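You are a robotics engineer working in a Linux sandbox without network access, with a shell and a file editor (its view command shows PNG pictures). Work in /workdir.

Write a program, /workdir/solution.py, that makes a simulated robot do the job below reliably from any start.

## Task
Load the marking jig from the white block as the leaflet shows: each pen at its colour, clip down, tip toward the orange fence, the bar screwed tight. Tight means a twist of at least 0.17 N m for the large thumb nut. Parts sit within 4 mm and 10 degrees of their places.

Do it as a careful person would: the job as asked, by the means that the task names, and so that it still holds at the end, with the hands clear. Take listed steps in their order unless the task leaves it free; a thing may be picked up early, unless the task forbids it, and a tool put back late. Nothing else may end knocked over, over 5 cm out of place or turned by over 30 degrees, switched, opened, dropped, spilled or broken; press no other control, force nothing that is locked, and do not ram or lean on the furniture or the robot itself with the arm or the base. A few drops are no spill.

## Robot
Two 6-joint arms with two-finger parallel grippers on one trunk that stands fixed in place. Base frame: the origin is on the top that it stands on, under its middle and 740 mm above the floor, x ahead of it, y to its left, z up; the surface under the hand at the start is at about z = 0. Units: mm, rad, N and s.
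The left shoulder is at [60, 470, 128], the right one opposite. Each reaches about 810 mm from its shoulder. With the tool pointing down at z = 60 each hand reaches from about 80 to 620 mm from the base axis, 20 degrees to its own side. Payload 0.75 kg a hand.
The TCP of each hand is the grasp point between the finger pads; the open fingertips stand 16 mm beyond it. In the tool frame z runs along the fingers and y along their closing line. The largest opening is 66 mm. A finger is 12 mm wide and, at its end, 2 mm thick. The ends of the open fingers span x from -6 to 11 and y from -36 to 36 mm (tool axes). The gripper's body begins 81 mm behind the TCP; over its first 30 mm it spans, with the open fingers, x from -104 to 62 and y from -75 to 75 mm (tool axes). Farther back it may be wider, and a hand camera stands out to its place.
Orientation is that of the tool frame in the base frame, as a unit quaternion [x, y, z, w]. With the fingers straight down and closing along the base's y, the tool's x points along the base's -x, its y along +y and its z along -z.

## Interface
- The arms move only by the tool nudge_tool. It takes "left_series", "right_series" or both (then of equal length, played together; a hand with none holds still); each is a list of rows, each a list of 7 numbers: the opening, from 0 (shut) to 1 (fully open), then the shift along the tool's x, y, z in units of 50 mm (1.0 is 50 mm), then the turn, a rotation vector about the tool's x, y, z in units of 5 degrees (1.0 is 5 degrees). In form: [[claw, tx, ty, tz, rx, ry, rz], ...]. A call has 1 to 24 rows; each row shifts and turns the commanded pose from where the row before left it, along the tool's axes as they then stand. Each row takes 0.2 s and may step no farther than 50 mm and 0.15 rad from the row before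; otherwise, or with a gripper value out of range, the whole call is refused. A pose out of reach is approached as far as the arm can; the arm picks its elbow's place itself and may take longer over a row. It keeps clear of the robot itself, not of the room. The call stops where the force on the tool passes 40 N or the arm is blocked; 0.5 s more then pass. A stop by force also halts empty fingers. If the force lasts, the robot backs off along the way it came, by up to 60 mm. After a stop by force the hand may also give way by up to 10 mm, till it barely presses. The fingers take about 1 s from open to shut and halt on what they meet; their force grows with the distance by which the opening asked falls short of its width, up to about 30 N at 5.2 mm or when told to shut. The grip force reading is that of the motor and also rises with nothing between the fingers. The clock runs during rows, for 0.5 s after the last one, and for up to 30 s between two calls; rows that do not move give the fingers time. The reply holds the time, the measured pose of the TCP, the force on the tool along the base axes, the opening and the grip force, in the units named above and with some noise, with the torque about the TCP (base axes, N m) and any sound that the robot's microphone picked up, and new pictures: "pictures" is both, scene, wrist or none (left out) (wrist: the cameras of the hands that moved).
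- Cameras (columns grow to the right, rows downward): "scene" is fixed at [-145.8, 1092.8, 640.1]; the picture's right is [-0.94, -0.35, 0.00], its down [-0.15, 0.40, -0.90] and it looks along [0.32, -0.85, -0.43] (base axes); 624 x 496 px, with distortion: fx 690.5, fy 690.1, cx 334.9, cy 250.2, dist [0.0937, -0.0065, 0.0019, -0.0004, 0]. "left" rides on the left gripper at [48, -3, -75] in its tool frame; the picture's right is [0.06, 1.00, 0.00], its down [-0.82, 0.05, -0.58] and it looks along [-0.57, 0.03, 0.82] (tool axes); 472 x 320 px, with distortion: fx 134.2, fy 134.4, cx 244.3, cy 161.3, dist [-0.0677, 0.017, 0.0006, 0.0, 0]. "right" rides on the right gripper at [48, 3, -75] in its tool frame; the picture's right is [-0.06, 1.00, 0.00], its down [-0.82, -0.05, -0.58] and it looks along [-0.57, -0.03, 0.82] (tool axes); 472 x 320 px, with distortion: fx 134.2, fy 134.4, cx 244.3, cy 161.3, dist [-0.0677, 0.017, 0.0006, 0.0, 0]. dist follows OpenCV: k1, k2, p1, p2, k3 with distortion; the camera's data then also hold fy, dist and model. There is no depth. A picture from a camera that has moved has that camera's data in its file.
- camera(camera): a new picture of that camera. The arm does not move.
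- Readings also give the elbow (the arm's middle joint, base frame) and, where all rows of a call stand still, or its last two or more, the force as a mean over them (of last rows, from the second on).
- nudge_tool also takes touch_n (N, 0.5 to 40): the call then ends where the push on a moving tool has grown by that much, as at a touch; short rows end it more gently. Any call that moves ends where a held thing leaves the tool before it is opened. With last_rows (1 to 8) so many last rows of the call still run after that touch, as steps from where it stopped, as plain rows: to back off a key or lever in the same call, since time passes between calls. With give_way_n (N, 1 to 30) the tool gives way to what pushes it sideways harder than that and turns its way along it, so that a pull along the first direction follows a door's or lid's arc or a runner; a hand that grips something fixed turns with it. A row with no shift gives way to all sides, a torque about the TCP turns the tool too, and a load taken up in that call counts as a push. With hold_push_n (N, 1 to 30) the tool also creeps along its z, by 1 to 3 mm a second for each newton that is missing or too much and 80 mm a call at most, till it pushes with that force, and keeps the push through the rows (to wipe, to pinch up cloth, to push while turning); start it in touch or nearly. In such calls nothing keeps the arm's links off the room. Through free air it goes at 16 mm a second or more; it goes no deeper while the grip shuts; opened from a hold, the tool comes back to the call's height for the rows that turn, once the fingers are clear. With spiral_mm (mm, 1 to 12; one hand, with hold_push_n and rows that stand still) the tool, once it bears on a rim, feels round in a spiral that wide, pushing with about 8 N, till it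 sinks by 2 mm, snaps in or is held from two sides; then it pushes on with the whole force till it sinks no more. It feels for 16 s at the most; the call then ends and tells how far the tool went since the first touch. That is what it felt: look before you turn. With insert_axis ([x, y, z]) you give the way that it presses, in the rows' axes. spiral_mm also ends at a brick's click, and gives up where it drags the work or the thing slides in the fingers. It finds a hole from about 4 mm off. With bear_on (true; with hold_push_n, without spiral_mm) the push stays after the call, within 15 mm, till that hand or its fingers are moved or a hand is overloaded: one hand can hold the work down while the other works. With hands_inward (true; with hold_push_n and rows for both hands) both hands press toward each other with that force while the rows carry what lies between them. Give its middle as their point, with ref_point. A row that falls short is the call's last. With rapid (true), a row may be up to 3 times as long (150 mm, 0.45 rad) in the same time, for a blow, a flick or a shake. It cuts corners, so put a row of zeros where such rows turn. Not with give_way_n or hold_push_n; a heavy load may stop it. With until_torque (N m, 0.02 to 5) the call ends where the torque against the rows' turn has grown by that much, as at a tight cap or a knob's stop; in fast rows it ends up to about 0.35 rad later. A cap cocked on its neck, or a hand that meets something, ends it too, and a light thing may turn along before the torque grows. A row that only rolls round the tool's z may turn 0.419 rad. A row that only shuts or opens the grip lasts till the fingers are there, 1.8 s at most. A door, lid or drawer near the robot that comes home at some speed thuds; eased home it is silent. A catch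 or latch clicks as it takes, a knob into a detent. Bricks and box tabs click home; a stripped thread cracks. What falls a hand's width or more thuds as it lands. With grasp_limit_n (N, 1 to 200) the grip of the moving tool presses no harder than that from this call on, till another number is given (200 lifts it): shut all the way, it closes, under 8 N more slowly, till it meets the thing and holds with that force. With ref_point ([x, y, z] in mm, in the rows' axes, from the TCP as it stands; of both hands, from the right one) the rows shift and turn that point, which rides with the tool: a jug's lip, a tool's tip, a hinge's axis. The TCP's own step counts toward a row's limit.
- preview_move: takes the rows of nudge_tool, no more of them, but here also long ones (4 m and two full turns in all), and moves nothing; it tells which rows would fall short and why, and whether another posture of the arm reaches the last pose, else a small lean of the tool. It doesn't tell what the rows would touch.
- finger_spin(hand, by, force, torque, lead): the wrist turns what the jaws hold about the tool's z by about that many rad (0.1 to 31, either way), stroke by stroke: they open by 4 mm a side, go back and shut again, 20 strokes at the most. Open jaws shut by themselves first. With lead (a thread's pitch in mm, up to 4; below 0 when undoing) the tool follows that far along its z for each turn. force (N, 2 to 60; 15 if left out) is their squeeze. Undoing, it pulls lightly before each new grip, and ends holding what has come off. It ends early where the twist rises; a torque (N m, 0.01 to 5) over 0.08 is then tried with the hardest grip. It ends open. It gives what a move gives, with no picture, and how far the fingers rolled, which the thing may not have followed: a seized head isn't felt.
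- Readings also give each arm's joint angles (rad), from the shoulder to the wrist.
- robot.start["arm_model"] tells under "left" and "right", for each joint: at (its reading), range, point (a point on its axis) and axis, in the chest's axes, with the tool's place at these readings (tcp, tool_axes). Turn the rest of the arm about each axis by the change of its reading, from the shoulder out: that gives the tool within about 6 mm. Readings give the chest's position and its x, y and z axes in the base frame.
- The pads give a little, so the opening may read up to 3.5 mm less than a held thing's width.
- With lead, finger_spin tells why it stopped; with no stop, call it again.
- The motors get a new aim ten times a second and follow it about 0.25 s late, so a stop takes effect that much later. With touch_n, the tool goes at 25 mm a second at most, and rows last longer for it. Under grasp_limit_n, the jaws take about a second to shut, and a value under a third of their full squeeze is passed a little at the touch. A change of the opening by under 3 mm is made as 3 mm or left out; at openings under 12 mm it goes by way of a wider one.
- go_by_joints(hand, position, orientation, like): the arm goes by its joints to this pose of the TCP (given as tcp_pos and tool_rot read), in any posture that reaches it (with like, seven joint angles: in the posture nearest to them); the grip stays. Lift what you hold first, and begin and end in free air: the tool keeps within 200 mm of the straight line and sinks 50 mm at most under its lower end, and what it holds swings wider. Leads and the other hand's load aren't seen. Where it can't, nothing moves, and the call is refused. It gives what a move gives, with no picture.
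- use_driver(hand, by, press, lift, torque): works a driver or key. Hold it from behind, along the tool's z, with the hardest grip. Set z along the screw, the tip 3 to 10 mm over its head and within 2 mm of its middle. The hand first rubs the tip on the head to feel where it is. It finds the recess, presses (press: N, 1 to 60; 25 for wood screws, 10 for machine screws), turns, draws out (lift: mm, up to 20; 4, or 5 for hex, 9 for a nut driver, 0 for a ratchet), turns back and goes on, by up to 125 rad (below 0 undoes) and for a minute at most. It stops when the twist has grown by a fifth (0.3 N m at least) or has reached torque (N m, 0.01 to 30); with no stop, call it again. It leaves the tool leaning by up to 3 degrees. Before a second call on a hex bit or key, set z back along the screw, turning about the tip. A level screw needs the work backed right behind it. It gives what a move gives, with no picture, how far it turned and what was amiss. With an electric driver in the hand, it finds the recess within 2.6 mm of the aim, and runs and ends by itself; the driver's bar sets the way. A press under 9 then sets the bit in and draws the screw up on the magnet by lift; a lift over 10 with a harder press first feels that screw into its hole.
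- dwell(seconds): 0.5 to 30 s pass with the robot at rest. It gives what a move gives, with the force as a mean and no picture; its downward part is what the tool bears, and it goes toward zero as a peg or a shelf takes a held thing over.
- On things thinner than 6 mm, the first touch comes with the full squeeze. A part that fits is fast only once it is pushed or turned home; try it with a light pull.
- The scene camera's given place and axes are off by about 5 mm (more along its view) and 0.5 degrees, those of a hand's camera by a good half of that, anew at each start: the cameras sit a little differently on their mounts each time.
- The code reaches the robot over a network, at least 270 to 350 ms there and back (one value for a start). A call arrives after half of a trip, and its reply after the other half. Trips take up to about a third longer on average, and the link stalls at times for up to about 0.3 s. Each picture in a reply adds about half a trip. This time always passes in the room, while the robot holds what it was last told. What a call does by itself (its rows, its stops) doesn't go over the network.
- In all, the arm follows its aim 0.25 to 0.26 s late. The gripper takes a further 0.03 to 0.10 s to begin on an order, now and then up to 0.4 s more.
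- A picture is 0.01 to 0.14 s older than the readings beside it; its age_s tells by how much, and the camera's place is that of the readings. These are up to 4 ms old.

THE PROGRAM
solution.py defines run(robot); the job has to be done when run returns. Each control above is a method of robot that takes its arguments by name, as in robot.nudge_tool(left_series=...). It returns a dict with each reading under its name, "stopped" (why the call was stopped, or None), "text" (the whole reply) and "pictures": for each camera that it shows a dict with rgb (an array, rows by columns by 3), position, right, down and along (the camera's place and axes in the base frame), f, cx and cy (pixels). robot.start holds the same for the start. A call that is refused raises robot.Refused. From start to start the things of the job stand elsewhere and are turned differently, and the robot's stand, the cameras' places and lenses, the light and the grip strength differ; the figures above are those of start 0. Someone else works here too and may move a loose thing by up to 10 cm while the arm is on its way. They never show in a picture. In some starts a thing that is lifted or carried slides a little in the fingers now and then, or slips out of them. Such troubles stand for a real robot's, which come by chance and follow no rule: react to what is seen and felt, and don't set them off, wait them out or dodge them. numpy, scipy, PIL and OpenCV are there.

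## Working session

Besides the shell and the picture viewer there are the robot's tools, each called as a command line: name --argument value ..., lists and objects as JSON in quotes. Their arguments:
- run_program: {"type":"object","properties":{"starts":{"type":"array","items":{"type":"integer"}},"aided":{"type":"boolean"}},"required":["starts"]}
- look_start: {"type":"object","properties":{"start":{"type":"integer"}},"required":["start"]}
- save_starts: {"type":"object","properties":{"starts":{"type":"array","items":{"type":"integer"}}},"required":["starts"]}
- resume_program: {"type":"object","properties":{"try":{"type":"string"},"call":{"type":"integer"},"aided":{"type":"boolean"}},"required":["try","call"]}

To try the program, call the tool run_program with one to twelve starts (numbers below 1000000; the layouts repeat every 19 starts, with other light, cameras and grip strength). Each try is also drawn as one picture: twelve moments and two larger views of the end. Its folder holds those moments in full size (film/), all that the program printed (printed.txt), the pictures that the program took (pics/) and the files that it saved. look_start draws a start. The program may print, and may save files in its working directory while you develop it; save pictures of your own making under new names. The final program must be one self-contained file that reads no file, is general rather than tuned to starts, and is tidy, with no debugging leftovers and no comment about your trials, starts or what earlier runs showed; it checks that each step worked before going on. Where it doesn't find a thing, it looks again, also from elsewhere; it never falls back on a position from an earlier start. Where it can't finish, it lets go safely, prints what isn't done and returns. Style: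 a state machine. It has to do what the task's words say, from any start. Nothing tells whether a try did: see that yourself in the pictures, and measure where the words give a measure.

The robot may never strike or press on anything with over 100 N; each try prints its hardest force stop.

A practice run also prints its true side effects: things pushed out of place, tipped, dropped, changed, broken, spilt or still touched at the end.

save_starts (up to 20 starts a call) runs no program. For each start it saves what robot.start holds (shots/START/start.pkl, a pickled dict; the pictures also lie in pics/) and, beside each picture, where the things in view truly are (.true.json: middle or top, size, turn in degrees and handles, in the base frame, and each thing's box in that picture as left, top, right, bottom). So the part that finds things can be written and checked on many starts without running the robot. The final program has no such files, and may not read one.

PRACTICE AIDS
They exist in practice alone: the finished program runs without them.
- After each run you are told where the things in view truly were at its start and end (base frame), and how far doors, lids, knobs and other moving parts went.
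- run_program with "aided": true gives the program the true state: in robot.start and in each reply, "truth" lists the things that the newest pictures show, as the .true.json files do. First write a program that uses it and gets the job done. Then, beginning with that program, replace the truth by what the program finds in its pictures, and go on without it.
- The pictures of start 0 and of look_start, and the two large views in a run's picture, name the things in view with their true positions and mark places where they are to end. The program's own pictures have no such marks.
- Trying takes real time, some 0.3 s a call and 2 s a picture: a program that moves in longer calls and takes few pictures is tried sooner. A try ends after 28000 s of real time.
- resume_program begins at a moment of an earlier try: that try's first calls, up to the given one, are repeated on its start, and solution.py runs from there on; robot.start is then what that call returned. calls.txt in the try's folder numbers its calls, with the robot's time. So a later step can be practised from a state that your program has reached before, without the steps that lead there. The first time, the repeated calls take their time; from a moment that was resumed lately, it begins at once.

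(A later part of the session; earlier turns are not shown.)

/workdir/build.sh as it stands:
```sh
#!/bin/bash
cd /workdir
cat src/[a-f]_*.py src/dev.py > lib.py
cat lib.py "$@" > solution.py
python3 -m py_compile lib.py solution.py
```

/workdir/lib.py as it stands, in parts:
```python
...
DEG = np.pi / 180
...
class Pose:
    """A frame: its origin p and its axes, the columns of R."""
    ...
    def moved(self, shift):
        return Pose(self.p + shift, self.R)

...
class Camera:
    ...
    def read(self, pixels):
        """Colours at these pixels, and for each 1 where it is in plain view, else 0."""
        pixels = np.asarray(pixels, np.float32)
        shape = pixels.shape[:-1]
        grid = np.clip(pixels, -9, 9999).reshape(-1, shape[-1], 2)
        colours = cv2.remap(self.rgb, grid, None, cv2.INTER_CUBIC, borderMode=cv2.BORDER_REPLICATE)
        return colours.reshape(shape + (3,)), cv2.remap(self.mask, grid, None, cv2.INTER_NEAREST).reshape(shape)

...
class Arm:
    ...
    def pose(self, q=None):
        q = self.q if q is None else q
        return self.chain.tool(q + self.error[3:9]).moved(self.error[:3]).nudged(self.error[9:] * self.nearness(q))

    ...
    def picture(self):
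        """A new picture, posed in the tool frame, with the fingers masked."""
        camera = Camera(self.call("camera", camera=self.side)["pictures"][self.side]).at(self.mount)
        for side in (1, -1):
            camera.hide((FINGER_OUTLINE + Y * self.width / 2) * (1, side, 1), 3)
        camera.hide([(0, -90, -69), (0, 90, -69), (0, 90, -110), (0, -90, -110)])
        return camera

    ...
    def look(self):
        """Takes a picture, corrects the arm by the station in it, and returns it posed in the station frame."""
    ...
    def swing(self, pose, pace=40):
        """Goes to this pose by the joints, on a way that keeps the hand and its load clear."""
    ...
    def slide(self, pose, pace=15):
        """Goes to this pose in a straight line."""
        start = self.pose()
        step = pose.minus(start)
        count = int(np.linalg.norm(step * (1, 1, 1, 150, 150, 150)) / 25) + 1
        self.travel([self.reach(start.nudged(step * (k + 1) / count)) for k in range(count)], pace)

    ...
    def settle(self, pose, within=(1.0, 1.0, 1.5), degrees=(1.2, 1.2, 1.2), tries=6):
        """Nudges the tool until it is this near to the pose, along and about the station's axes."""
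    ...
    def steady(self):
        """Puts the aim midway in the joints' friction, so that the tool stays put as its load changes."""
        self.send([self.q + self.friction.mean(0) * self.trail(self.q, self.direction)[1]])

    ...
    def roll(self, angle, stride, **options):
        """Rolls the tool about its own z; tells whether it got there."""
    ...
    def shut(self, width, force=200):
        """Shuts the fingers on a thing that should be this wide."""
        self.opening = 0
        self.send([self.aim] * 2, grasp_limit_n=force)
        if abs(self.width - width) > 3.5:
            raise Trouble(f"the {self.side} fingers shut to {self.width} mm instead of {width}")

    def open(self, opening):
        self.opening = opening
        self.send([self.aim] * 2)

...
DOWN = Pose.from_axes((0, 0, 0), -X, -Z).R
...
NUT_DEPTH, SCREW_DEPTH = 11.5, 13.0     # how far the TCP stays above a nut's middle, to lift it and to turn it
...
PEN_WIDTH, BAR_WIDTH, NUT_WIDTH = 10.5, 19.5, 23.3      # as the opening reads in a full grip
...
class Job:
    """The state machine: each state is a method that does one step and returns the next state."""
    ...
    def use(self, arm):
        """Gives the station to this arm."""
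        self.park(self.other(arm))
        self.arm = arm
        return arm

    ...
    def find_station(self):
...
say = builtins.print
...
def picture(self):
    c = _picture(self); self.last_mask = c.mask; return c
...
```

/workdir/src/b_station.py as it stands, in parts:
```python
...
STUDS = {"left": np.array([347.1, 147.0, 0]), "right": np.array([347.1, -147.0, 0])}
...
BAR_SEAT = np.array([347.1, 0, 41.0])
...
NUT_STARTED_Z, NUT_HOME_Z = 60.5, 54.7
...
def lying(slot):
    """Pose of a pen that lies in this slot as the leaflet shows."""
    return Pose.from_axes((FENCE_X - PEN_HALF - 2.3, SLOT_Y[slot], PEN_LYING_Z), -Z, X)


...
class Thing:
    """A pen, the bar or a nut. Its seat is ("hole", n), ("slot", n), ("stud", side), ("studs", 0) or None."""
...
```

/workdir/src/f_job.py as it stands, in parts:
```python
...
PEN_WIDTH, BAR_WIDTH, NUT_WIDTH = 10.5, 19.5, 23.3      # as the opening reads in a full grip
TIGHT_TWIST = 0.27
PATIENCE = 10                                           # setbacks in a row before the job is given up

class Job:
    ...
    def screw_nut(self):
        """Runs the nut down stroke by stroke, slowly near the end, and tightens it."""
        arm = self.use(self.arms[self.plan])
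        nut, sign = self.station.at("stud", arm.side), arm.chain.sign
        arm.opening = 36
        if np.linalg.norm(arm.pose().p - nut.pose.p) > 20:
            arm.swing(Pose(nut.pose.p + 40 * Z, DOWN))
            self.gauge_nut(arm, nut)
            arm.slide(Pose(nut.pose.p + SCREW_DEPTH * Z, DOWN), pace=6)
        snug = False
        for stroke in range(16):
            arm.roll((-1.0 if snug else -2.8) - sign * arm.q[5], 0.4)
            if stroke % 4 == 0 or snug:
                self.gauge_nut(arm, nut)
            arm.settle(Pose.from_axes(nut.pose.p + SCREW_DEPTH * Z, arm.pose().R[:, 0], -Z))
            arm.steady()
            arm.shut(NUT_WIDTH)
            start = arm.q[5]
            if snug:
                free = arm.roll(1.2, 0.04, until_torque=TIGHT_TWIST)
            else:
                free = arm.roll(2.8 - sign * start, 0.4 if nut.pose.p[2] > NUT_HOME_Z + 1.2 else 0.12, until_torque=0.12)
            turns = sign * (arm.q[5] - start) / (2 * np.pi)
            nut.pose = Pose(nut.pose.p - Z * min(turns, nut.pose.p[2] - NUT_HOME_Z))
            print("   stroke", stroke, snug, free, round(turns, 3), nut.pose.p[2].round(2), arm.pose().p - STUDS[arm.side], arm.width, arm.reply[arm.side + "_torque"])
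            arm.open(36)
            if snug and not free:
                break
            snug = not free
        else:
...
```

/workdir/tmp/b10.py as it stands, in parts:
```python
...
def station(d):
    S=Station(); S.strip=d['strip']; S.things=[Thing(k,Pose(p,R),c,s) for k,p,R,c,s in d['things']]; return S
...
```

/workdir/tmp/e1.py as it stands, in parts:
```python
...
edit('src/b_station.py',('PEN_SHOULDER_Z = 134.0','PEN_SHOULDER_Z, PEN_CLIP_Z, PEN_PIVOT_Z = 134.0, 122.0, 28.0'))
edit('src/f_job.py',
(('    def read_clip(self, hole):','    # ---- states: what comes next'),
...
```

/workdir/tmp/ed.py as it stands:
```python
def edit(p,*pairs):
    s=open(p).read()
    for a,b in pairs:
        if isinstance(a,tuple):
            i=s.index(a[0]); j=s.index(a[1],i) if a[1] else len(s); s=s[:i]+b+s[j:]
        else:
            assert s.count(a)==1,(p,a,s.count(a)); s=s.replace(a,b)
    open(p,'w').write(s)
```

```bash
cd /workdir; for r in runs/021_*; do echo $r $(grep -c "bar height" $r/log.txt) $(grep "bar height" $r/log.txt | awk '{print $3}') "| nut on" $(grep -c "nut on" $r/log.txt) "| strokes" $(grep -c stroke $r/log.txt) "| handovers" $(grep -c handover $r/log.txt) "| settle" $(grep -c settle $r/log.txt) "| sounds" $(grep -c SOUND $r/log.txt); done; grep -h "SOUND" runs/021_*/log.txt | cut -c1-200 | head; grep -h "stroke.* True " runs/021_*/log.txt | cut -c1-150; grep -h "   hold" runs/021_*/log.txt | awk '{gsub(/[\[\]]/," "); if ($4>1.5||$4<-1.5||$2>1.5||$2<-1.5||$5>3||$5<-3||$6<0.6) print}' ; cat src/x9.py
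```

```text
runs/021_start59 1 0.3 | nut on 2 | strokes 16 | handovers 0 | settle 43 | sounds 0
runs/021_start62 1 -0.0 | nut on 2 | strokes 16 | handovers 0 | settle 40 | sounds 0
runs/021_start63 1 2.4 | nut on 2 | strokes 16 | handovers 1 | settle 45 | sounds 0
runs/021_start65 1 3.6 | nut on 2 | strokes 16 | handovers 1 | settle 58 | sounds 0
runs/021_start67 1 -0.4 | nut on 2 | strokes 16 | handovers 0 | settle 67 | sounds 0
runs/021_start69 1 -0.1 | nut on 2 | strokes 20 | handovers 1 | settle 50 | sounds 0
runs/021_start72 1 -0.6 | nut on 2 | strokes 16 | handovers 0 | settle 60 | sounds 0
runs/021_start76 1 -1.6 | nut on 2 | strokes 16 | handovers 1 | settle 30 | sounds 0
   stroke 0 False True 0.889 59.37 [ 0.86  1.6  74.19] 23.2 [-0.14, 0.12, 0.01]
   stroke 1 False True 0.887 58.48 [ 0.98  1.47 73.31] 23.8 [-0.16, 0.1, 0.03]
   stroke 2 False True 0.887 57.6 [ 0.94  1.66 71.41] 23.2 [-0.21, 0.06, 0.07]
   stroke 3 False True 0.886 56.71 [ 0.64  1.21 70.  ] 23.5 [-0.24, 0.07, 0.03]
   stroke 4 False True 0.887 54.89 [ 0.81  0.24 68.45] 23.8 [-0.2, -0.06, 0.03]
   stroke 5 False True 0.888 54.7 [ 0.61  0.88 68.62] 23.2 [0.09, -0.23, 0.03]
   stroke 7 True False 0.068 54.7 [-0.22  0.79 70.96] 23.2 [0.06, -0.03, -0.15]
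   stroke 0 False True 0.885 58.83 [-0.83  0.4  71.73] 23.8 [0.04, 0.0, 0.01]
   stroke 1 False True 0.884 57.95 [ 0.24  0.18 71.67] 23.2 [0.14, 0.14, 0.01]
   stroke 2 False True 0.888 57.06 [ 0.05  0.12 71.78] 23.8 [0.03, 0.13, 0.01]
   stroke 3 False True 0.887 56.17 [ 0.52 -0.16 69.29] 23.5 [0.13, 0.07, 0.04]
   stroke 4 False True 0.884 55.06 [ 0.39  0.11 69.47] 23.2 [0.19, 0.13, 0.0]
   stroke 5 False True 0.883 54.7 [-0.01  0.19 68.56] 23.8 [0.04, 0.17, 0.1]
   stroke 7 True False 0.048 54.7 [-0.18  0.11 69.85] 23.2 [-0.07, -0.1, -0.09]
   stroke 0 False True 0.887 59.15 [ 0.29  1.16 73.7 ] 23.4 [-0.25, -0.01, 0.03]
   stroke 1 False True 0.889 58.26 [ 0.53  0.74 71.56] 23.9 [-0.03, 0.05, 0.03]
   stroke 2 False True 0.888 57.37 [ 0.5   0.93 71.8 ] 23.1 [-0.16, 0.12, 0.02]
   stroke 3 False True 0.89 56.48 [ 0.55  0.09 70.1 ] 23.4 [-0.16, 0.18, 0.01]
   stroke 4 False True 0.89 54.7 [ 0.31 -0.05 66.95] 23.9 [0.11, -0.05, 0.02]
   stroke 5 False True 0.888 54.7 [ 0.27  0.29 67.26] 23.1 [-0.02, 0.07, 0.02]
   stroke 7 True False 0.086 54.7 [-0.4   0.26 68.58] 23.1 [-0.09, 0.2, -0.1]
   stroke 0 False True 0.887 59.0 [-0.26  0.2  71.66] 23.9 [-0.03, -0.05, 0.04]
   stroke 1 False True 0.887 58.11 [-0.22  0.26 71.6 ] 23.1 [0.0, 0.12, 0.08]
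   stroke 2 False True 0.888 57.22 [-0.22  0.32 71.59] 23.7 [0.09, 0.12, 0.03]
   stroke 3 False True 0.887 56.34 [ 1.11 -0.44 69.73] 23.7 [0.15, 0.08, 0.0]
   stroke 4 False True 0.89 54.7 [ 0.01  0.08 67.58] 23.1 [0.22, 0.06, 0.02]
   stroke 5 False True 0.885 54.7 [ 0.24 -0.02 67.52] 23.7 [0.05, 0.18, 0.07]
   stroke 7 True False 0.114 54.7 [ 0.03  0.27 69.5 ] 23.4 [-0.07, -0.16, -0.04]
   stroke 0 False True 0.89 59.03 [ 0.67  1.29 72.38] 23.2 [-0.02, 0.31, -0.01]
   stroke 1 False True 0.887 58.14 [ 0.75  0.78 72.21] 23.8 [-0.18, 0.21, 0.03]
   stroke 2 False True 0.888 57.25 [ 0.07 -0.27 70.32] 23.5 [0.03, -0.12, 0.0]
   stroke 3 False True 0.888 56.37 [ 0.54  0.53 70.75] 23.2 [-0.14, 0.18, 0.03]
   stroke 4 False True 0.887 54.77 [ 0.34  0.11 67.29] 23.8 [-0.11, -0.02, 0.01]
   stroke 5 False True 0.888 54.7 [ 0.64  0.68 67.35] 23.2 [0.0, -0.07, 0.01]
   stroke 7 True False 0.061 54.7 [-0.39  0.09 69.31] 23.2 [0.11, -0.14, -0.15]
   stroke 0 False True 0.887 58.47 [ 0.48 -0.21 73.3 ] 23.8 [0.09, 0.2, 0.02]
   stroke 1 False True 0.89 57.58 [-0.08  0.07 70.01] 23.2 [0.22, 0.2, 0.05]
   stroke 2 False True 0.89 56.69 [ 0.4  -0.05 70.01] 23.8 [0.16, 0.2, 0.03]
   stroke 3 False True 0.887 55.8 [ 0.27 -0.15 69.83] 23.5 [0.23, 0.08, 0.01]
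   stroke 4 False True 0.89 54.7 [-0.51  0.15 66.6 ] 23.5 [-0.25, 0.06, 0.06]
   stroke 5 False True 0.889 54.7 [ 0.03 -0.05 66.74] 23.8 [0.16, 0.03, 0.08]
   stroke 7 True False 0.08 54.7 [ 0.16 -0.07 68.43] 23.2 [-0.14, -0.22, -0.06]
   stroke 0 False True 0.888 59.33 [ 0.25  0.26 73.62] 23.9 [-0.11, 0.04, -0.02]
   stroke 1 False True 0.887 58.45 [ 0.05 -0.81 73.62] 23.3 [0.07, -0.17, 0.05]
   stroke 2 False True 0.889 57.56 [ 0.37  0.49 72.31] 23.3 [-0.06, 0.0, 0.03]
   stroke 3 False True 0.89 56.67 [ 1.14  2.61 70.38] 23.3 [0.13, -0.08, 0.03]
   stroke 4 False True 0.888 55.12 [ 0.27  0.13 67.08] 23.1 [-0.13, -0.03, 0.01]
   stroke 5 False True 0.89 54.7 [ 0.2  -0.1  66.52] 23.5 [-0.09, -0.17, 0.07]
   stroke 7 True False 0.028 54.7 [-0.35  0.15 67.03] 23.1 [0.13, -0.11, -0.07]
   stroke 0 False True 0.889 58.87 [ 1.58 -1.1  72.6 ] 23.1 [0.23, 0.13, 0.01]
   stroke 1 False True 0.888 57.98 [ 1.19 -0.67 72.31] 23.3 [0.2, 0.04, -0.02]
   stroke 2 False True 0.889 57.09 [ 0.63 -0.2  71.15] 23.9 [0.17, 0.0, 0.01]
   stroke 3 False True 0.887 56.21 [ 0.61 -0.49 71.17] 23.1 [0.17, 0.02, -0.02]
   stroke 4 False True 0.891 54.7 [ 0.91 -0.53 67.13] 23.3 [0.06, -0.04, 0.0]
   stroke 5 False True 0.887 54.7 [ 0.32 -0.41 67.44] 23.7 [0.23, 0.0, 0.04]
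   stroke 7 True False 0.069 54.7 [ 0.13 -0.2  67.7 ] 23.1 [-0.05, -0.11, -0.13]
   stroke 0 False True 0.887 58.97 [ 0.86  1.19 71.14] 23.8 [-0.08, -0.11, 0.04]
   stroke 1 False True 0.887 58.09 [ 0.85  1.03 71.7 ] 23.3 [-0.18, -0.07, 0.02]
   stroke 2 False True 0.887 57.2 [ 0.75  0.81 71.21] 23.2 [-0.19, -0.01, 0.07]
   stroke 3 False True 0.887 56.31 [ 0.32 -0.11 67.76] 23.8 [0.11, -0.23, 0.05]
   stroke 4 False True 0.888 54.82 [ 0.45  0.28 69.65] 23.2 [0.02, -0.18, 0.04]
   stroke 5 False True 0.886 54.7 [ 0.96  1.88 67.89] 23.4 [-0.08, 0.06, 0.07]
   stroke 7 True False 0.055 54.7 [-0.24 -0.03 70.16] 23.2 [-0.17, 0.27, -0.16]
   stroke 0 False True 0.889 58.63 [ 1.08 -0.57 73.02] 23.3 [0.2, 0.09, 0.05]
   stroke 1 False True 0.889 57.74 [ 0.29 -0.31 71.54] 23.3 [0.16, 0.21, 0.02]
   stroke 2 False True 0.888 56.85 [-0.32 -0.12 69.33] 23.8 [-0.08, -0.21, 0.06]
   stroke 3 False True 0.89 55.96 [ 0.63 -0.58 69.33] 23.2 [0.04, 0.13, -0.01]
   stroke 4 False True 0.889 54.7 [ 0.74 -0.58 69.56] 23.3 [0.09, 0.04, 0.05]
   stroke 5 False True 0.891 54.7 [ 0.56 -0.32 67.68] 23.8 [0.07, 0.12, 0.02]
   stroke 7 True False 0.031 54.7 [ 0.88  0.02 68.93] 23.8 [0.03, -0.01, -0.04]
   stroke 0 False True 0.887 59.25 [ 0.37  0.79 73.74] 23.6 [-0.04, 0.13, 0.01]
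   stroke 1 False True 0.889 58.36 [ 0.45  0.33 72.32] 23.9 [-0.09, 0.0, 0.02]
   stroke 2 False True 0.889 57.47 [ 0.24  0.39 72.74] 23.9 [-0.1, 0.09, 0.0]
   stroke 3 False True 0.887 56.59 [ 0.26  0.14 69.42] 23.6 [-0.2, 0.18, 0.04]
   stroke 4 False True 0.887 55.01 [ 0.25  0.46 69.39] 23.9 [-0.16, 0.09, 0.07]
   stroke 5 False True 0.887 54.7 [ 0.28 -0.1  67.  ] 23.6 [-0.17, 0.11, 0.05]
   stroke 7 True False 0.097 54.7 [-0.74 -4.57 69.03] 23.2 [0.22, -0.03, 0.01]
   stroke 0 False True 0.889 58.44 [ 0.42 -0.42 72.41] 23.9 [0.17, 0.05, 0.0]
   stroke 1 False True 0.889 57.55 [-0.34  0.11 71.54] 23.6 [-0.09, -0.07, 0.07]
   stroke 2 False True 0.888 56.66 [ 0.48 -0.39 70.13] 23.6 [0.12, -0.01, -0.01]
   stroke 3 False True 0.888 55.77 [ 0.24 -0.44 69.15] 23.9 [-0.02, -0.09, 0.0]
   stroke 4 False True 0.89 54.7 [ 0.59 -0.45 68.67] 23.6 [0.15, 0.0, 0.04]
   stroke 5 False True 0.888 54.7 [ 0.54 -0.48 68.79] 23.6 [-0.12, 0.03, 0.03]
   stroke 7 True True 0.187 54.7 [-0.71  1.18 69.08] 23.6 [0.2, 0.07, 0.19]
   stroke 9 True True 0.191 54.7 [-1.91  3.02 69.89] 23.6 [0.34, 0.07, 0.03]
   stroke 11 True False 0.094 54.7 [-4.16  2.5  69.42] 23.2 [-0.16, -0.08, -0.03]
   stroke 0 False True 0.888 59.43 [ 0.63  0.48 72.48] 23.1 [-0.1, 0.18, -0.02]
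   stroke 1 False True 0.886 58.54 [ 0.31 -0.12 70.65] 23.7 [0.04, -0.15, 0.01]
   stroke 2 False True 0.89 57.65 [ 0.66  0.72 71.49] 23.7 [-0.08, -0.08, 0.06]
   stroke 3 False True 0.888 56.76 [ 0.61  0.61 70.58] 23.1 [-0.06, -0.13, 0.04]
   stroke 4 False True 0.888 55.38 [ 0.9   1.14 67.02] 23.7 [-0.21, -0.07, 0.04]
   stroke 5 False True 0.886 54.7 [ 0.69  0.25 66.91] 23.4 [-0.16, 0.02, 0.02]
   stroke 7 True False 0.081 54.7 [-0.2  -0.23 68.73] 23.1 [0.2, -0.04, -0.2]
   stroke 0 False True 0.886 58.9 [ 0.02 -0.1  71.35] 23.7 [0.35, 0.05, 0.03]
   stroke 1 False True 0.888 58.01 [-0.59  0.17 70.95] 23.4 [0.23, 0.02, 0.05]
   stroke 2 False True 0.888 57.12 [ 0.62 -0.3  70.81] 23.4 [0.14, 0.14, 0.01]
   stroke 3 False True 0.887 56.23 [ 0.87 -0.26 70.35] 23.7 [0.15, 0.09, 0.06]
   stroke 4 False True 0.888 54.94 [ 0.91 -0.4  69.58] 23.1 [0.06, -0.04, 0.01]
   stroke 5 False True 0.89 54.7 [ 0.41 -0.15 66.49] 23.7 [0.19, 0.01, 0.03]
   stroke 7 True False 0.039 54.7 [ 0.08  0.06 67.58] 23.4 [-0.04, -0.17, -0.04]
   stroke 0 False True 0.887 59.17 [ 0.33  0.55 73.92] 23.4 [-0.11, -0.07, 0.04]
   stroke 1 False True 0.887 58.29 [ 0.35 -0.6  70.32] 23.4 [-0.22, -0.16, 0.03]
   stroke 2 False True 0.887 57.4 [ 0.23 -0.03 71.11] 23.8 [-0.07, -0.1, 0.01]
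   stroke 3 False True 0.888 56.51 [ 0.38  0.2  71.03] 23.1 [-0.17, 0.01, 0.1]
   stroke 4 False True 0.887 55.04 [ 0.23  0.57 67.96] 23.8 [-0.27, -0.07, 0.07]
   stroke 5 False True 0.885 54.7 [ 0.19  0.05 67.83] 23.8 [-0.22, 0.05, 0.06]
   stroke 7 True False 0.105 54.7 [-0.28  0.22 70.46] 23.4 [0.31, 0.01, -0.06]
   stroke 0 False True 0.888 59.02 [ 0.34 -0.29 71.96] 23.8 [0.22, 0.13, 0.02]
   stroke 1 False True 0.887 58.14 [ 0.66 -0.48 71.92] 23.1 [0.26, 0.13, 0.02]
   stroke 2 False True 0.886 57.25 [ 0.72 -0.14 71.81] 23.8 [0.26, 0.1, 0.0]
   stroke 3 False True 0.887 56.36 [ 0.2  -0.25 69.37] 23.4 [0.28, 0.09, 0.04]
   stroke 4 False True 0.887 54.7 [ 0.8  -0.44 68.02] 23.4 [0.21, 0.04, 0.06]
   stroke 5 False True 0.889 54.7 [-0.06 -0.08 68.34] 23.8 [0.23, -0.17, 0.02]
   stroke 7 True False 0.105 54.7 [ 0.04 -0.14 69.61] 23.4 [-0.02, 0.01, -0.04]
   hold  -0.18 -0.    3.01  1.6 0.79
   hold   0.73  0.   -1.52  0.3 0.69
   hold   0.69 -0.   -1.63  -0.4 0.69
   hold  -0.3  -0.    3.07  0.7 0.89
   hold  -0.42 -0.    2.28  0.7 0.8
   hold   1.97 -0.   -1.38  1.7 0.69
   hold  -1.52 -0.    0.54  0.2 0.7
   hold   0.63  0.   -1.73  -0.6 0.84
   hold  0.08 0.   2.49  0.2 0.73
   hold   0.08 -0.    2.39  0.2 0.84
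   hold  -0.03 -0.    2.45  -0.1 0.73
   hold  -0.08 -0.    3.09  0.1 0.84
   hold  0.18 0.   1.57  0.3 0.89
   hold  0.34 0.   1.52  -0.0 0.89
   hold   0.12 -0.    1.6   -0.2 0.81
   hold   1.6  0.  -0.3  -0.7 0.7

import random
CHANCE = dict(pen=0.6, bar=0.0, nut=0.0)
SPAN = dict(pen=(3, 40), bar=(4, 36), nut=(3, 30))
STOP_AT = "lift_bar"
_take, _nudge = Arm.take, Arm.nudge
DICE = random.Random(0)
LAST = [False]
def take(self, thing, held):
    stray = thing.kind == "pen" and not thing.seat
    _take(self, thing, held)
    self.drop_in = None
    if not stray and not LAST[0] and DICE.random() < CHANCE[thing.kind]:
        self.drop_in = DICE.randint(*SPAN[thing.kind])
    if not stray: LAST[0] = False
def nudge(self, rows, aim, **options):
    if self.load and getattr(self, "drop_in", None) is not None:
        if len(rows) > self.drop_in:
            k, self.drop_in = self.drop_in, None
            LAST[0] = True
            rows = rows[:k] + [[0.1 + self.width / 66, 0, 0, 0, 0, 0, 0]] * 2 + [[0.0] * 7] * 2
            self.note(self.call("nudge_tool", **{self.side + "_series": rows}))
            where = self.pose() @ self.held
            self.wake()
            raise Trouble(f"TEST DROP {self.load.colour or self.load.kind} row {k} at {where.p.round()} {where.R[:, 2]} w {self.width}")
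        self.drop_in -= len(rows)
    return _nudge(self, rows, aim, **options)
Arm.take, Arm.nudge = take, nudge
_wake_up = Job.wake_up
def wake_up(self):
    DICE.seed(int(np.asarray(self.robot.start["pictures"]["left"]["rgb"]).sum()))
    return _wake_up(self)
Job.wake_up = wake_up
if STOP_AT:
    def finish_early(self): print("early finish")
    setattr(Job, STOP_AT, finish_early)
```

```bash
cd /workdir; cat > src/x10.py <<'E'

def probe(self):
    self.station.things = [Thing("pen", lying(s), "grey", ("slot", s)) for s in range(10)] + [Thing("bar", Pose(BAR_SEAT), seat=("studs", 0))]
    self.station.things += [Thing("nut", Pose(STUDS[s] + Z * NUT_HOME_Z), seat=("stud", s)) for s in STUDS]
    self.find_station()
    for side in ("right", "left"):
        arm = self.use(self.arms[side]); p = STUDS[side] + Z * NUT_HOME_Z
        arm.opening = 36
        arm.swing(Pose(p + 40 * Z, DOWN)); arm.look()
        arm.slide(Pose(p + SCREW_DEPTH * Z, DOWN), pace=6); arm.look()
        arm.settle(Pose(p + SCREW_DEPTH * Z, DOWN)); arm.steady(); arm.shut(NUT_WIDTH)
        q0, a0 = arm.q[5], arm.aim[5]
        for k in range(16):
            arm.roll(0.025, 0.04)
            r = arm.reply; q = arm.q[5]
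            arm.picture()
            t = [t for t in arm.last_truth if "nut" in t["name"] and t["centre"][1] * p[1] > 0]
            say(side, k, round(arm.chain.sign * (arm.aim[5] - a0), 3), round(arm.chain.sign * (q - q0), 3), r[side + "_torque"][2], r[side + "_grasp_force"], t and t[0]["yaw"])
        arm.open(36); arm.slide(arm.pose().moved(Z * 50))
Job.decide = probe
E
./build.sh src/x10.py; tail -3 runs/021_start67/calls.txt | cut -c1-150
```

```text
570 1235.9 s nudge_tool
571 1237.0 s go_by_joints
572 1239.9 s nudge_tool
```

resume_program --try "021_start67" --call 572 --aided true

```text
start 67: the program ran to its end; ended at 1240 s after 0 calls; force stops 0; side effects: none; picture: runs/022_start67/film.png
truly, at the start (base frame, mm): thick pen middle [301.0, 281.0, 76.0], turned 8.0 degrees; thick pen middle [259.0, 330.0, 76.0], turned -14.0 degrees; thick pen middle [385.0, 280.0, 76.0], turned 20.0 degrees; thick pen middle [385.0, 329.0, 76.0], turned 0.0 degrees; thick pen middle [259.0, 281.0, 76.0], turned -6.0 degrees; thick pen middle [301.0, 329.0, 76.0], turned 12.0 degrees; thick pen middle [427.0, 282.0, 76.0], turned -18.0 degrees; thick pen middle [343.0, 281.0, 76.0], turned 5.0 degrees; thick pen middle [427.0, 328.0, 76.0], turned 16.0 degrees; thick pen middle [343.0, 329.0, 76.0], turned -9.0 degrees; clamp bar middle [495.0, -64.0, 6.0], turned 90.0 degrees; large thumb nut middle [107.0, 93.0, 8.0], turned -113.0 degrees; large thumb nut middle [420.0, 100.0, 8.0], turned -38.0 degrees; pen grip middle [405.0, -395.0, 33.0], turned -70.0 degrees; pen grip middle [355.0, -395.0, 33.0], turned -90.0 degrees; ink refill middle [404.0, -336.0, 52.0], turned -90.0 degrees
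truly, at the end (base frame, mm): thick pen middle [312.0, 167.0, 27.0], turned -90.0 degrees; thick pen middle [312.0, 115.0, 27.0], turned 90.0 degrees; thick pen middle [312.0, 141.0, 27.0], turned -90.0 degrees; thick pen middle [313.0, 63.0, 27.0], turned -90.0 degrees; thick pen middle [312.0, 89.0, 27.0], turned 90.0 degrees; thick pen middle [314.0, 11.0, 27.0], turned -90.0 degrees; thick pen middle [312.0, 37.0, 27.0], turned -90.0 degrees; thick pen middle [313.0, -15.0, 27.0], turned -90.0 degrees; thick pen middle [312.0, -67.0, 27.0], turned -90.0 degrees; thick pen middle [313.0, -41.0, 27.0], turned 90.0 degrees; clamp bar middle [346.0, 49.0, 41.0], turned 90.0 degrees; large thumb nut middle [347.0, -97.0, 55.0], turned -132.0 degrees; large thumb nut middle [347.0, 197.0, 55.0], turned -58.0 degrees; ink refill middle [254.0, -336.0, 52.0], turned -90.0 degrees; ink refill middle [304.0, -336.0, 52.0], turned -90.0 degrees; ink refill middle [354.0, -336.0, 52.0], turned -90.0 degrees
Traceback (most recent call last):
  File "solution.py", line 2301, in run
    try: _run(robot)
         ~~~~^^^^^^^
  File "solution.py", line 2237, in run
    Job(robot).run()
    ~~~~~~~~~~~~~~^^
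  File "solution.py", line 1565, in run
    state = state()
  File "solution.py", line 1715, in wake_up
    arm.fit_mount(Camera(self.robot.start["pictures"][arm.side]))
                         ~~~~~~~~~~~~~~~~~~~~~~~~~~~~^^^^^^^^^^
KeyError: 'right'

Traceback (most recent call last):
KeyError: 'right'
```

```bash
cd /workdir; cat >> src/x10.py <<'E'
_wake_up = Job.wake_up
def wake_up(self):
    for arm in self.arms.values():
        arm.open(66)
        self.robot.start["pictures"][arm.side] = self.robot.camera(camera=arm.side)["pictures"][arm.side]
    return _wake_up(self)
Job.wake_up = wake_up
E
./build.sh src/x10.py
```

```text
(no output)
```

resume_program --try "021_start67" --call 572 --aided true

```text
start 67: the program ran to its end; ended at 1349 s after 96 calls; force stops 0; side effects: none; picture: runs/023_start67/film.png
truly, at the start (base frame, mm): thick pen middle [301.0, 281.0, 76.0], turned 8.0 degrees; thick pen middle [259.0, 330.0, 76.0], turned -14.0 degrees; thick pen middle [385.0, 280.0, 76.0], turned 20.0 degrees; thick pen middle [385.0, 329.0, 76.0], turned 0.0 degrees; thick pen middle [259.0, 281.0, 76.0], turned -6.0 degrees; thick pen middle [301.0, 329.0, 76.0], turned 12.0 degrees; thick pen middle [427.0, 282.0, 76.0], turned -18.0 degrees; thick pen middle [343.0, 281.0, 76.0], turned 5.0 degrees; thick pen middle [427.0, 328.0, 76.0], turned 16.0 degrees; thick pen middle [343.0, 329.0, 76.0], turned -9.0 degrees; clamp bar middle [495.0, -64.0, 6.0], turned 90.0 degrees; large thumb nut middle [107.0, 93.0, 8.0], turned -113.0 degrees; large thumb nut middle [420.0, 100.0, 8.0], turned -38.0 degrees; pen grip middle [405.0, -395.0, 33.0], turned -70.0 degrees; pen grip middle [355.0, -395.0, 33.0], turned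 -90.0 degrees; ink refill middle [404.0, -336.0, 52.0], turned -90.0 degrees
truly, at the end (base frame, mm): thick pen middle [312.0, 167.0, 27.0], turned -90.0 degrees; thick pen middle [312.0, 115.0, 27.0], turned 90.0 degrees; thick pen middle [312.0, 141.0, 27.0], turned -90.0 degrees; thick pen middle [313.0, 63.0, 27.0], turned -90.0 degrees; thick pen middle [312.0, 89.0, 27.0], turned 90.0 degrees; thick pen middle [314.0, 11.0, 27.0], turned -90.0 degrees; thick pen middle [312.0, 37.0, 27.0], turned -90.0 degrees; thick pen middle [313.0, -15.0, 27.0], turned -90.0 degrees; thick pen middle [312.0, -67.0, 27.0], turned -90.0 degrees; thick pen middle [313.0, -41.0, 27.0], turned 90.0 degrees; clamp bar middle [346.0, 49.0, 41.0], turned 90.0 degrees; large thumb nut middle [347.0, -97.0, 55.0], turned -140.0 degrees; large thumb nut middle [347.0, 197.0, 55.0], turned -63.0 degrees; ink refill middle [254.0, -336.0, 52.0], turned -90.0 degrees; ink refill middle [304.0, -336.0, 52.0], turned -90.0 degrees; ink refill middle [354.0, -336.0, 52.0], turned -90.0 degrees
right 0 0.025 0.004 0.28 33.3 -132.0
right 1 0.05 0.019 0.36 33.2 -133.0
right 2 0.075 0.039 0.4 33.1 -134.0
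right 3 0.1 0.067 0.39 33.2 -135.0
right 4 0.125 0.084 0.42 33.0 -135.0
right 5 0.15 0.115 0.39 32.8 -136.0
right 6 0.175 0.138 0.43 33.0 -136.0
right 7 0.2 0.17 0.37 32.8 -137.0
right 8 0.225 0.192 0.42 33.1 -137.0
right 9 0.25 0.22 0.37 33.4 -138.0
right 10 0.275 0.246 0.35 32.9 -138.0
right 11 0.3 0.273 0.3 33.0 -139.0
right 12 0.325 0.3 0.23 33.0 -139.0
right 13 0.35 0.334 0.22 33.5 -139.0
right 14 0.375 0.351 0.25 33.0 -139.0
right 15 0.4 0.367 0.41 32.8 -140.0
left 0 0.025 0.006 0.22 32.8 -58.0
left 1 0.05 0.026 0.21 33.4 -58.0
left 2 0.075 0.058 0.21 33.1 -59.0
left 3 0.1 0.079 0.26 33.5 -59.0
left 4 0.125 0.109 0.21 33.6 -59.0
left 5 0.15 0.138 0.16 32.8 -59.0
left 6 0.175 0.164 0.1 33.1 -60.0
left 7 0.2 0.187 0.17 33.2 -60.0
left 8 0.225 0.211 0.22 33.1 -60.0
left 9 0.25 0.234 0.24 33.2 -60.0
left 10 0.275 0.255 0.23 33.2 -60.0
left 11 0.3 0.278 0.21 33.2 -61.0
left 12 0.325 0.302 0.3 32.6 -61.0
left 13 0.35 0.327 0.32 33.3 -62.0
left 14 0.375 0.349 0.34 32.3 -62.0
left 15 0.4 0.372 0.39 33.3 -63.0
```

```bash
cd /workdir; python3 - <<'E'
import sys; sys.path.insert(0,'tmp')
from ed import edit
edit('src/x10.py',
(('        for k in range(16):','        arm.open(36); arm.slide'),
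'''        out = []
        for step in [-0.03] * 8 + [-0.08] * 10 + [0.08] * 8 + [0.04] * 18:
            arm.roll(step, 0.1)
            r = arm.reply; q = arm.q[5]
            arm.picture()
            t = [t for t in arm.last_truth if "nut" in t["name"] and t["centre"][1] * p[1] > 0]
            out.append(f"{arm.chain.sign * (q - q0) / DEG:.0f}/{t and t[0]['yaw']:.0f}/{r[side + '_torque'][2]}")
        say(side, " ".join(out))
'''))
E
./build.sh src/x10.py
```

```text
(no output)
```

resume_program --try "021_start67" --call 572 --aided true

```text
start 67: the program ran to its end; ended at 1442 s after 210 calls; force stops 0; side effects: none; picture: runs/024_start67/film.png
truly, at the start (base frame, mm): thick pen middle [301.0, 281.0, 76.0], turned 8.0 degrees; thick pen middle [259.0, 330.0, 76.0], turned -14.0 degrees; thick pen middle [385.0, 280.0, 76.0], turned 20.0 degrees; thick pen middle [385.0, 329.0, 76.0], turned 0.0 degrees; thick pen middle [259.0, 281.0, 76.0], turned -6.0 degrees; thick pen middle [301.0, 329.0, 76.0], turned 12.0 degrees; thick pen middle [427.0, 282.0, 76.0], turned -18.0 degrees; thick pen middle [343.0, 281.0, 76.0], turned 5.0 degrees; thick pen middle [427.0, 328.0, 76.0], turned 16.0 degrees; thick pen middle [343.0, 329.0, 76.0], turned -9.0 degrees; clamp bar middle [495.0, -64.0, 6.0], turned 90.0 degrees; large thumb nut middle [107.0, 93.0, 8.0], turned -113.0 degrees; large thumb nut middle [420.0, 100.0, 8.0], turned -38.0 degrees; pen grip middle [405.0, -395.0, 33.0], turned -70.0 degrees; pen grip middle [355.0, -395.0, 33.0], turned -90.0 degrees; ink refill middle [404.0, -336.0, 52.0], turned -90.0 degrees
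truly, at the end (base frame, mm): thick pen middle [312.0, 167.0, 27.0], turned -90.0 degrees; thick pen middle [312.0, 115.0, 27.0], turned 90.0 degrees; thick pen middle [312.0, 141.0, 27.0], turned -90.0 degrees; thick pen middle [313.0, 63.0, 27.0], turned -90.0 degrees; thick pen middle [312.0, 89.0, 27.0], turned 90.0 degrees; thick pen middle [314.0, 11.0, 27.0], turned -90.0 degrees; thick pen middle [312.0, 37.0, 27.0], turned -90.0 degrees; thick pen middle [313.0, -15.0, 27.0], turned -90.0 degrees; thick pen middle [312.0, -67.0, 27.0], turned -90.0 degrees; thick pen middle [313.0, -41.0, 27.0], turned 90.0 degrees; clamp bar middle [346.0, 49.0, 41.0], turned 90.0 degrees; large thumb nut middle [347.0, -97.0, 55.0], turned -138.0 degrees; large thumb nut middle [347.0, 197.0, 55.0], turned -61.0 degrees; ink refill middle [254.0, -336.0, 52.0], turned -90.0 degrees; ink refill middle [304.0, -336.0, 52.0], turned -90.0 degrees; ink refill middle [354.0, -336.0, 52.0], turned -90.0 degrees
right -1/-132/-0.2 -3/-131/-0.14 -4/-131/-0.29 -6/-129/-0.27 -7/-128/-0.26 -9/-126/-0.22 -11/-124/-0.23 -13/-122/-0.19 -18/-117/-0.08 -22/-113/-0.11 -27/-108/-0.05 -32/-103/-0.04 -36/-99/-0.04 -41/-94/-0.03 -45/-90/-0.04 -50/-85/-0.01 -54/-81/-0.05 -59/-76/-0.03 -55/-80/0.03 -51/-84/0.06 -46/-89/0.06 -42/-94/0.07 -37/-98/0.07 -33/-103/0.07 -28/-107/0.08 -24/-112/0.13 -21/-114/0.12 -19/-116/0.12 -17/-118/0.12 -15/-120/0.18 -13/-122/0.2 -10/-125/0.19 -8/-127/0.22 -6/-129/0.3 -4/-130/0.32 -1/-132/0.34 1/-133/0.37 3/-134/0.4 5/-135/0.4 7/-136/0.42 9/-137/0.42 12/-137/0.38 14/-138/0.36 17/-138/0.13
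left -0/-57/-0.22 -2/-56/-0.23 -4/-54/-0.21 -5/-52/-0.16 -7/-51/-0.18 -9/-49/-0.17 -11/-47/-0.12 -13/-45/-0.13 -18/-40/-0.06 -22/-36/-0.07 -27/-31/-0.09 -31/-27/-0.02 -36/-22/-0.02 -41/-17/0.0 -45/-13/-0.06 -50/-8/-0.08 -54/-4/-0.03 -59/1/-0.02 -55/-3/0.04 -51/-7/0.05 -46/-12/0.03 -42/-17/0.05 -37/-21/0.05 -32/-26/0.0 -28/-30/0.05 -23/-35/0.06 -21/-37/0.08 -19/-39/0.12 -17/-41/0.1 -14/-44/0.11 -12/-46/0.15 -10/-48/0.15 -8/-50/0.2 -6/-52/0.25 -3/-54/0.28 -1/-55/0.24 1/-55/0.19 4/-55/0.2 6/-55/0.11 8/-56/0.16 10/-56/0.22 13/-57/0.29 14/-58/0.35 17/-60/0.39
```

```bash
cd /workdir; python3 - <<'E'
import sys; sys.path.insert(0,'tmp')
from ed import edit
edit('src/f_job.py',
('TIGHT_TWIST = 0.27\n','SNUG_TWIST, TIGHT_TWISTS = 0.12, (0.27, 0.22)           # the second is for fingers that slip at the first\n'),
('        snug = False\n','        snug, slipped = False, False\n'),
('until_torque=TIGHT_TWIST)\n','until_torque=TIGHT_TWISTS[slipped])\n                slipped = slipped or free\n'),
('else 0.12, until_torque=0.12)','else 0.12, until_torque=SNUG_TWIST)'))
s=open('src/x9.py').read()
s=s.replace("pen=0.6, bar=0.0, nut=0.0","pen=0, bar=1.0, nut=1.0").replace('STOP_AT = "lift_bar"','STOP_AT = None')
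s+='''
Job.open_slots = lambda self: []
def check_pens(self):
    self.pens_checked = True
    return self.decide
Job.check_pens = check_pens
'''
open('src/x11.py','w').write(s)
E
./build.sh src/x11.py; cat tmp/sh.sh
```

```text
#!/bin/bash
# compact log: run dir, start pattern, max lines
grep -v "settle\|stroke" $1/log.txt | sed -n "/$2/,\$p" | sed -e 's/^look \([0-9]*\) \(.\)[a-z]* t=\([0-9]*\) n=[0-9]* good=\([0-9.]*\) tool .*\(HELD.*\)/L\1\2 \4 \5/' -e 's/^look \([0-9]*\) \(.\)[a-z]* t=\([0-9]*\) n=[0-9]* good=\([0-9.]*\) tool.*/L\1\2 \4/' -e 's/ calls [0-9]* cpu [0-9]*//' -e 's/  */ /g' | cut -c1-150 | head -${3:-80} | tr '\n' '|' | sed 's/|==/\n==/g'; echo
```

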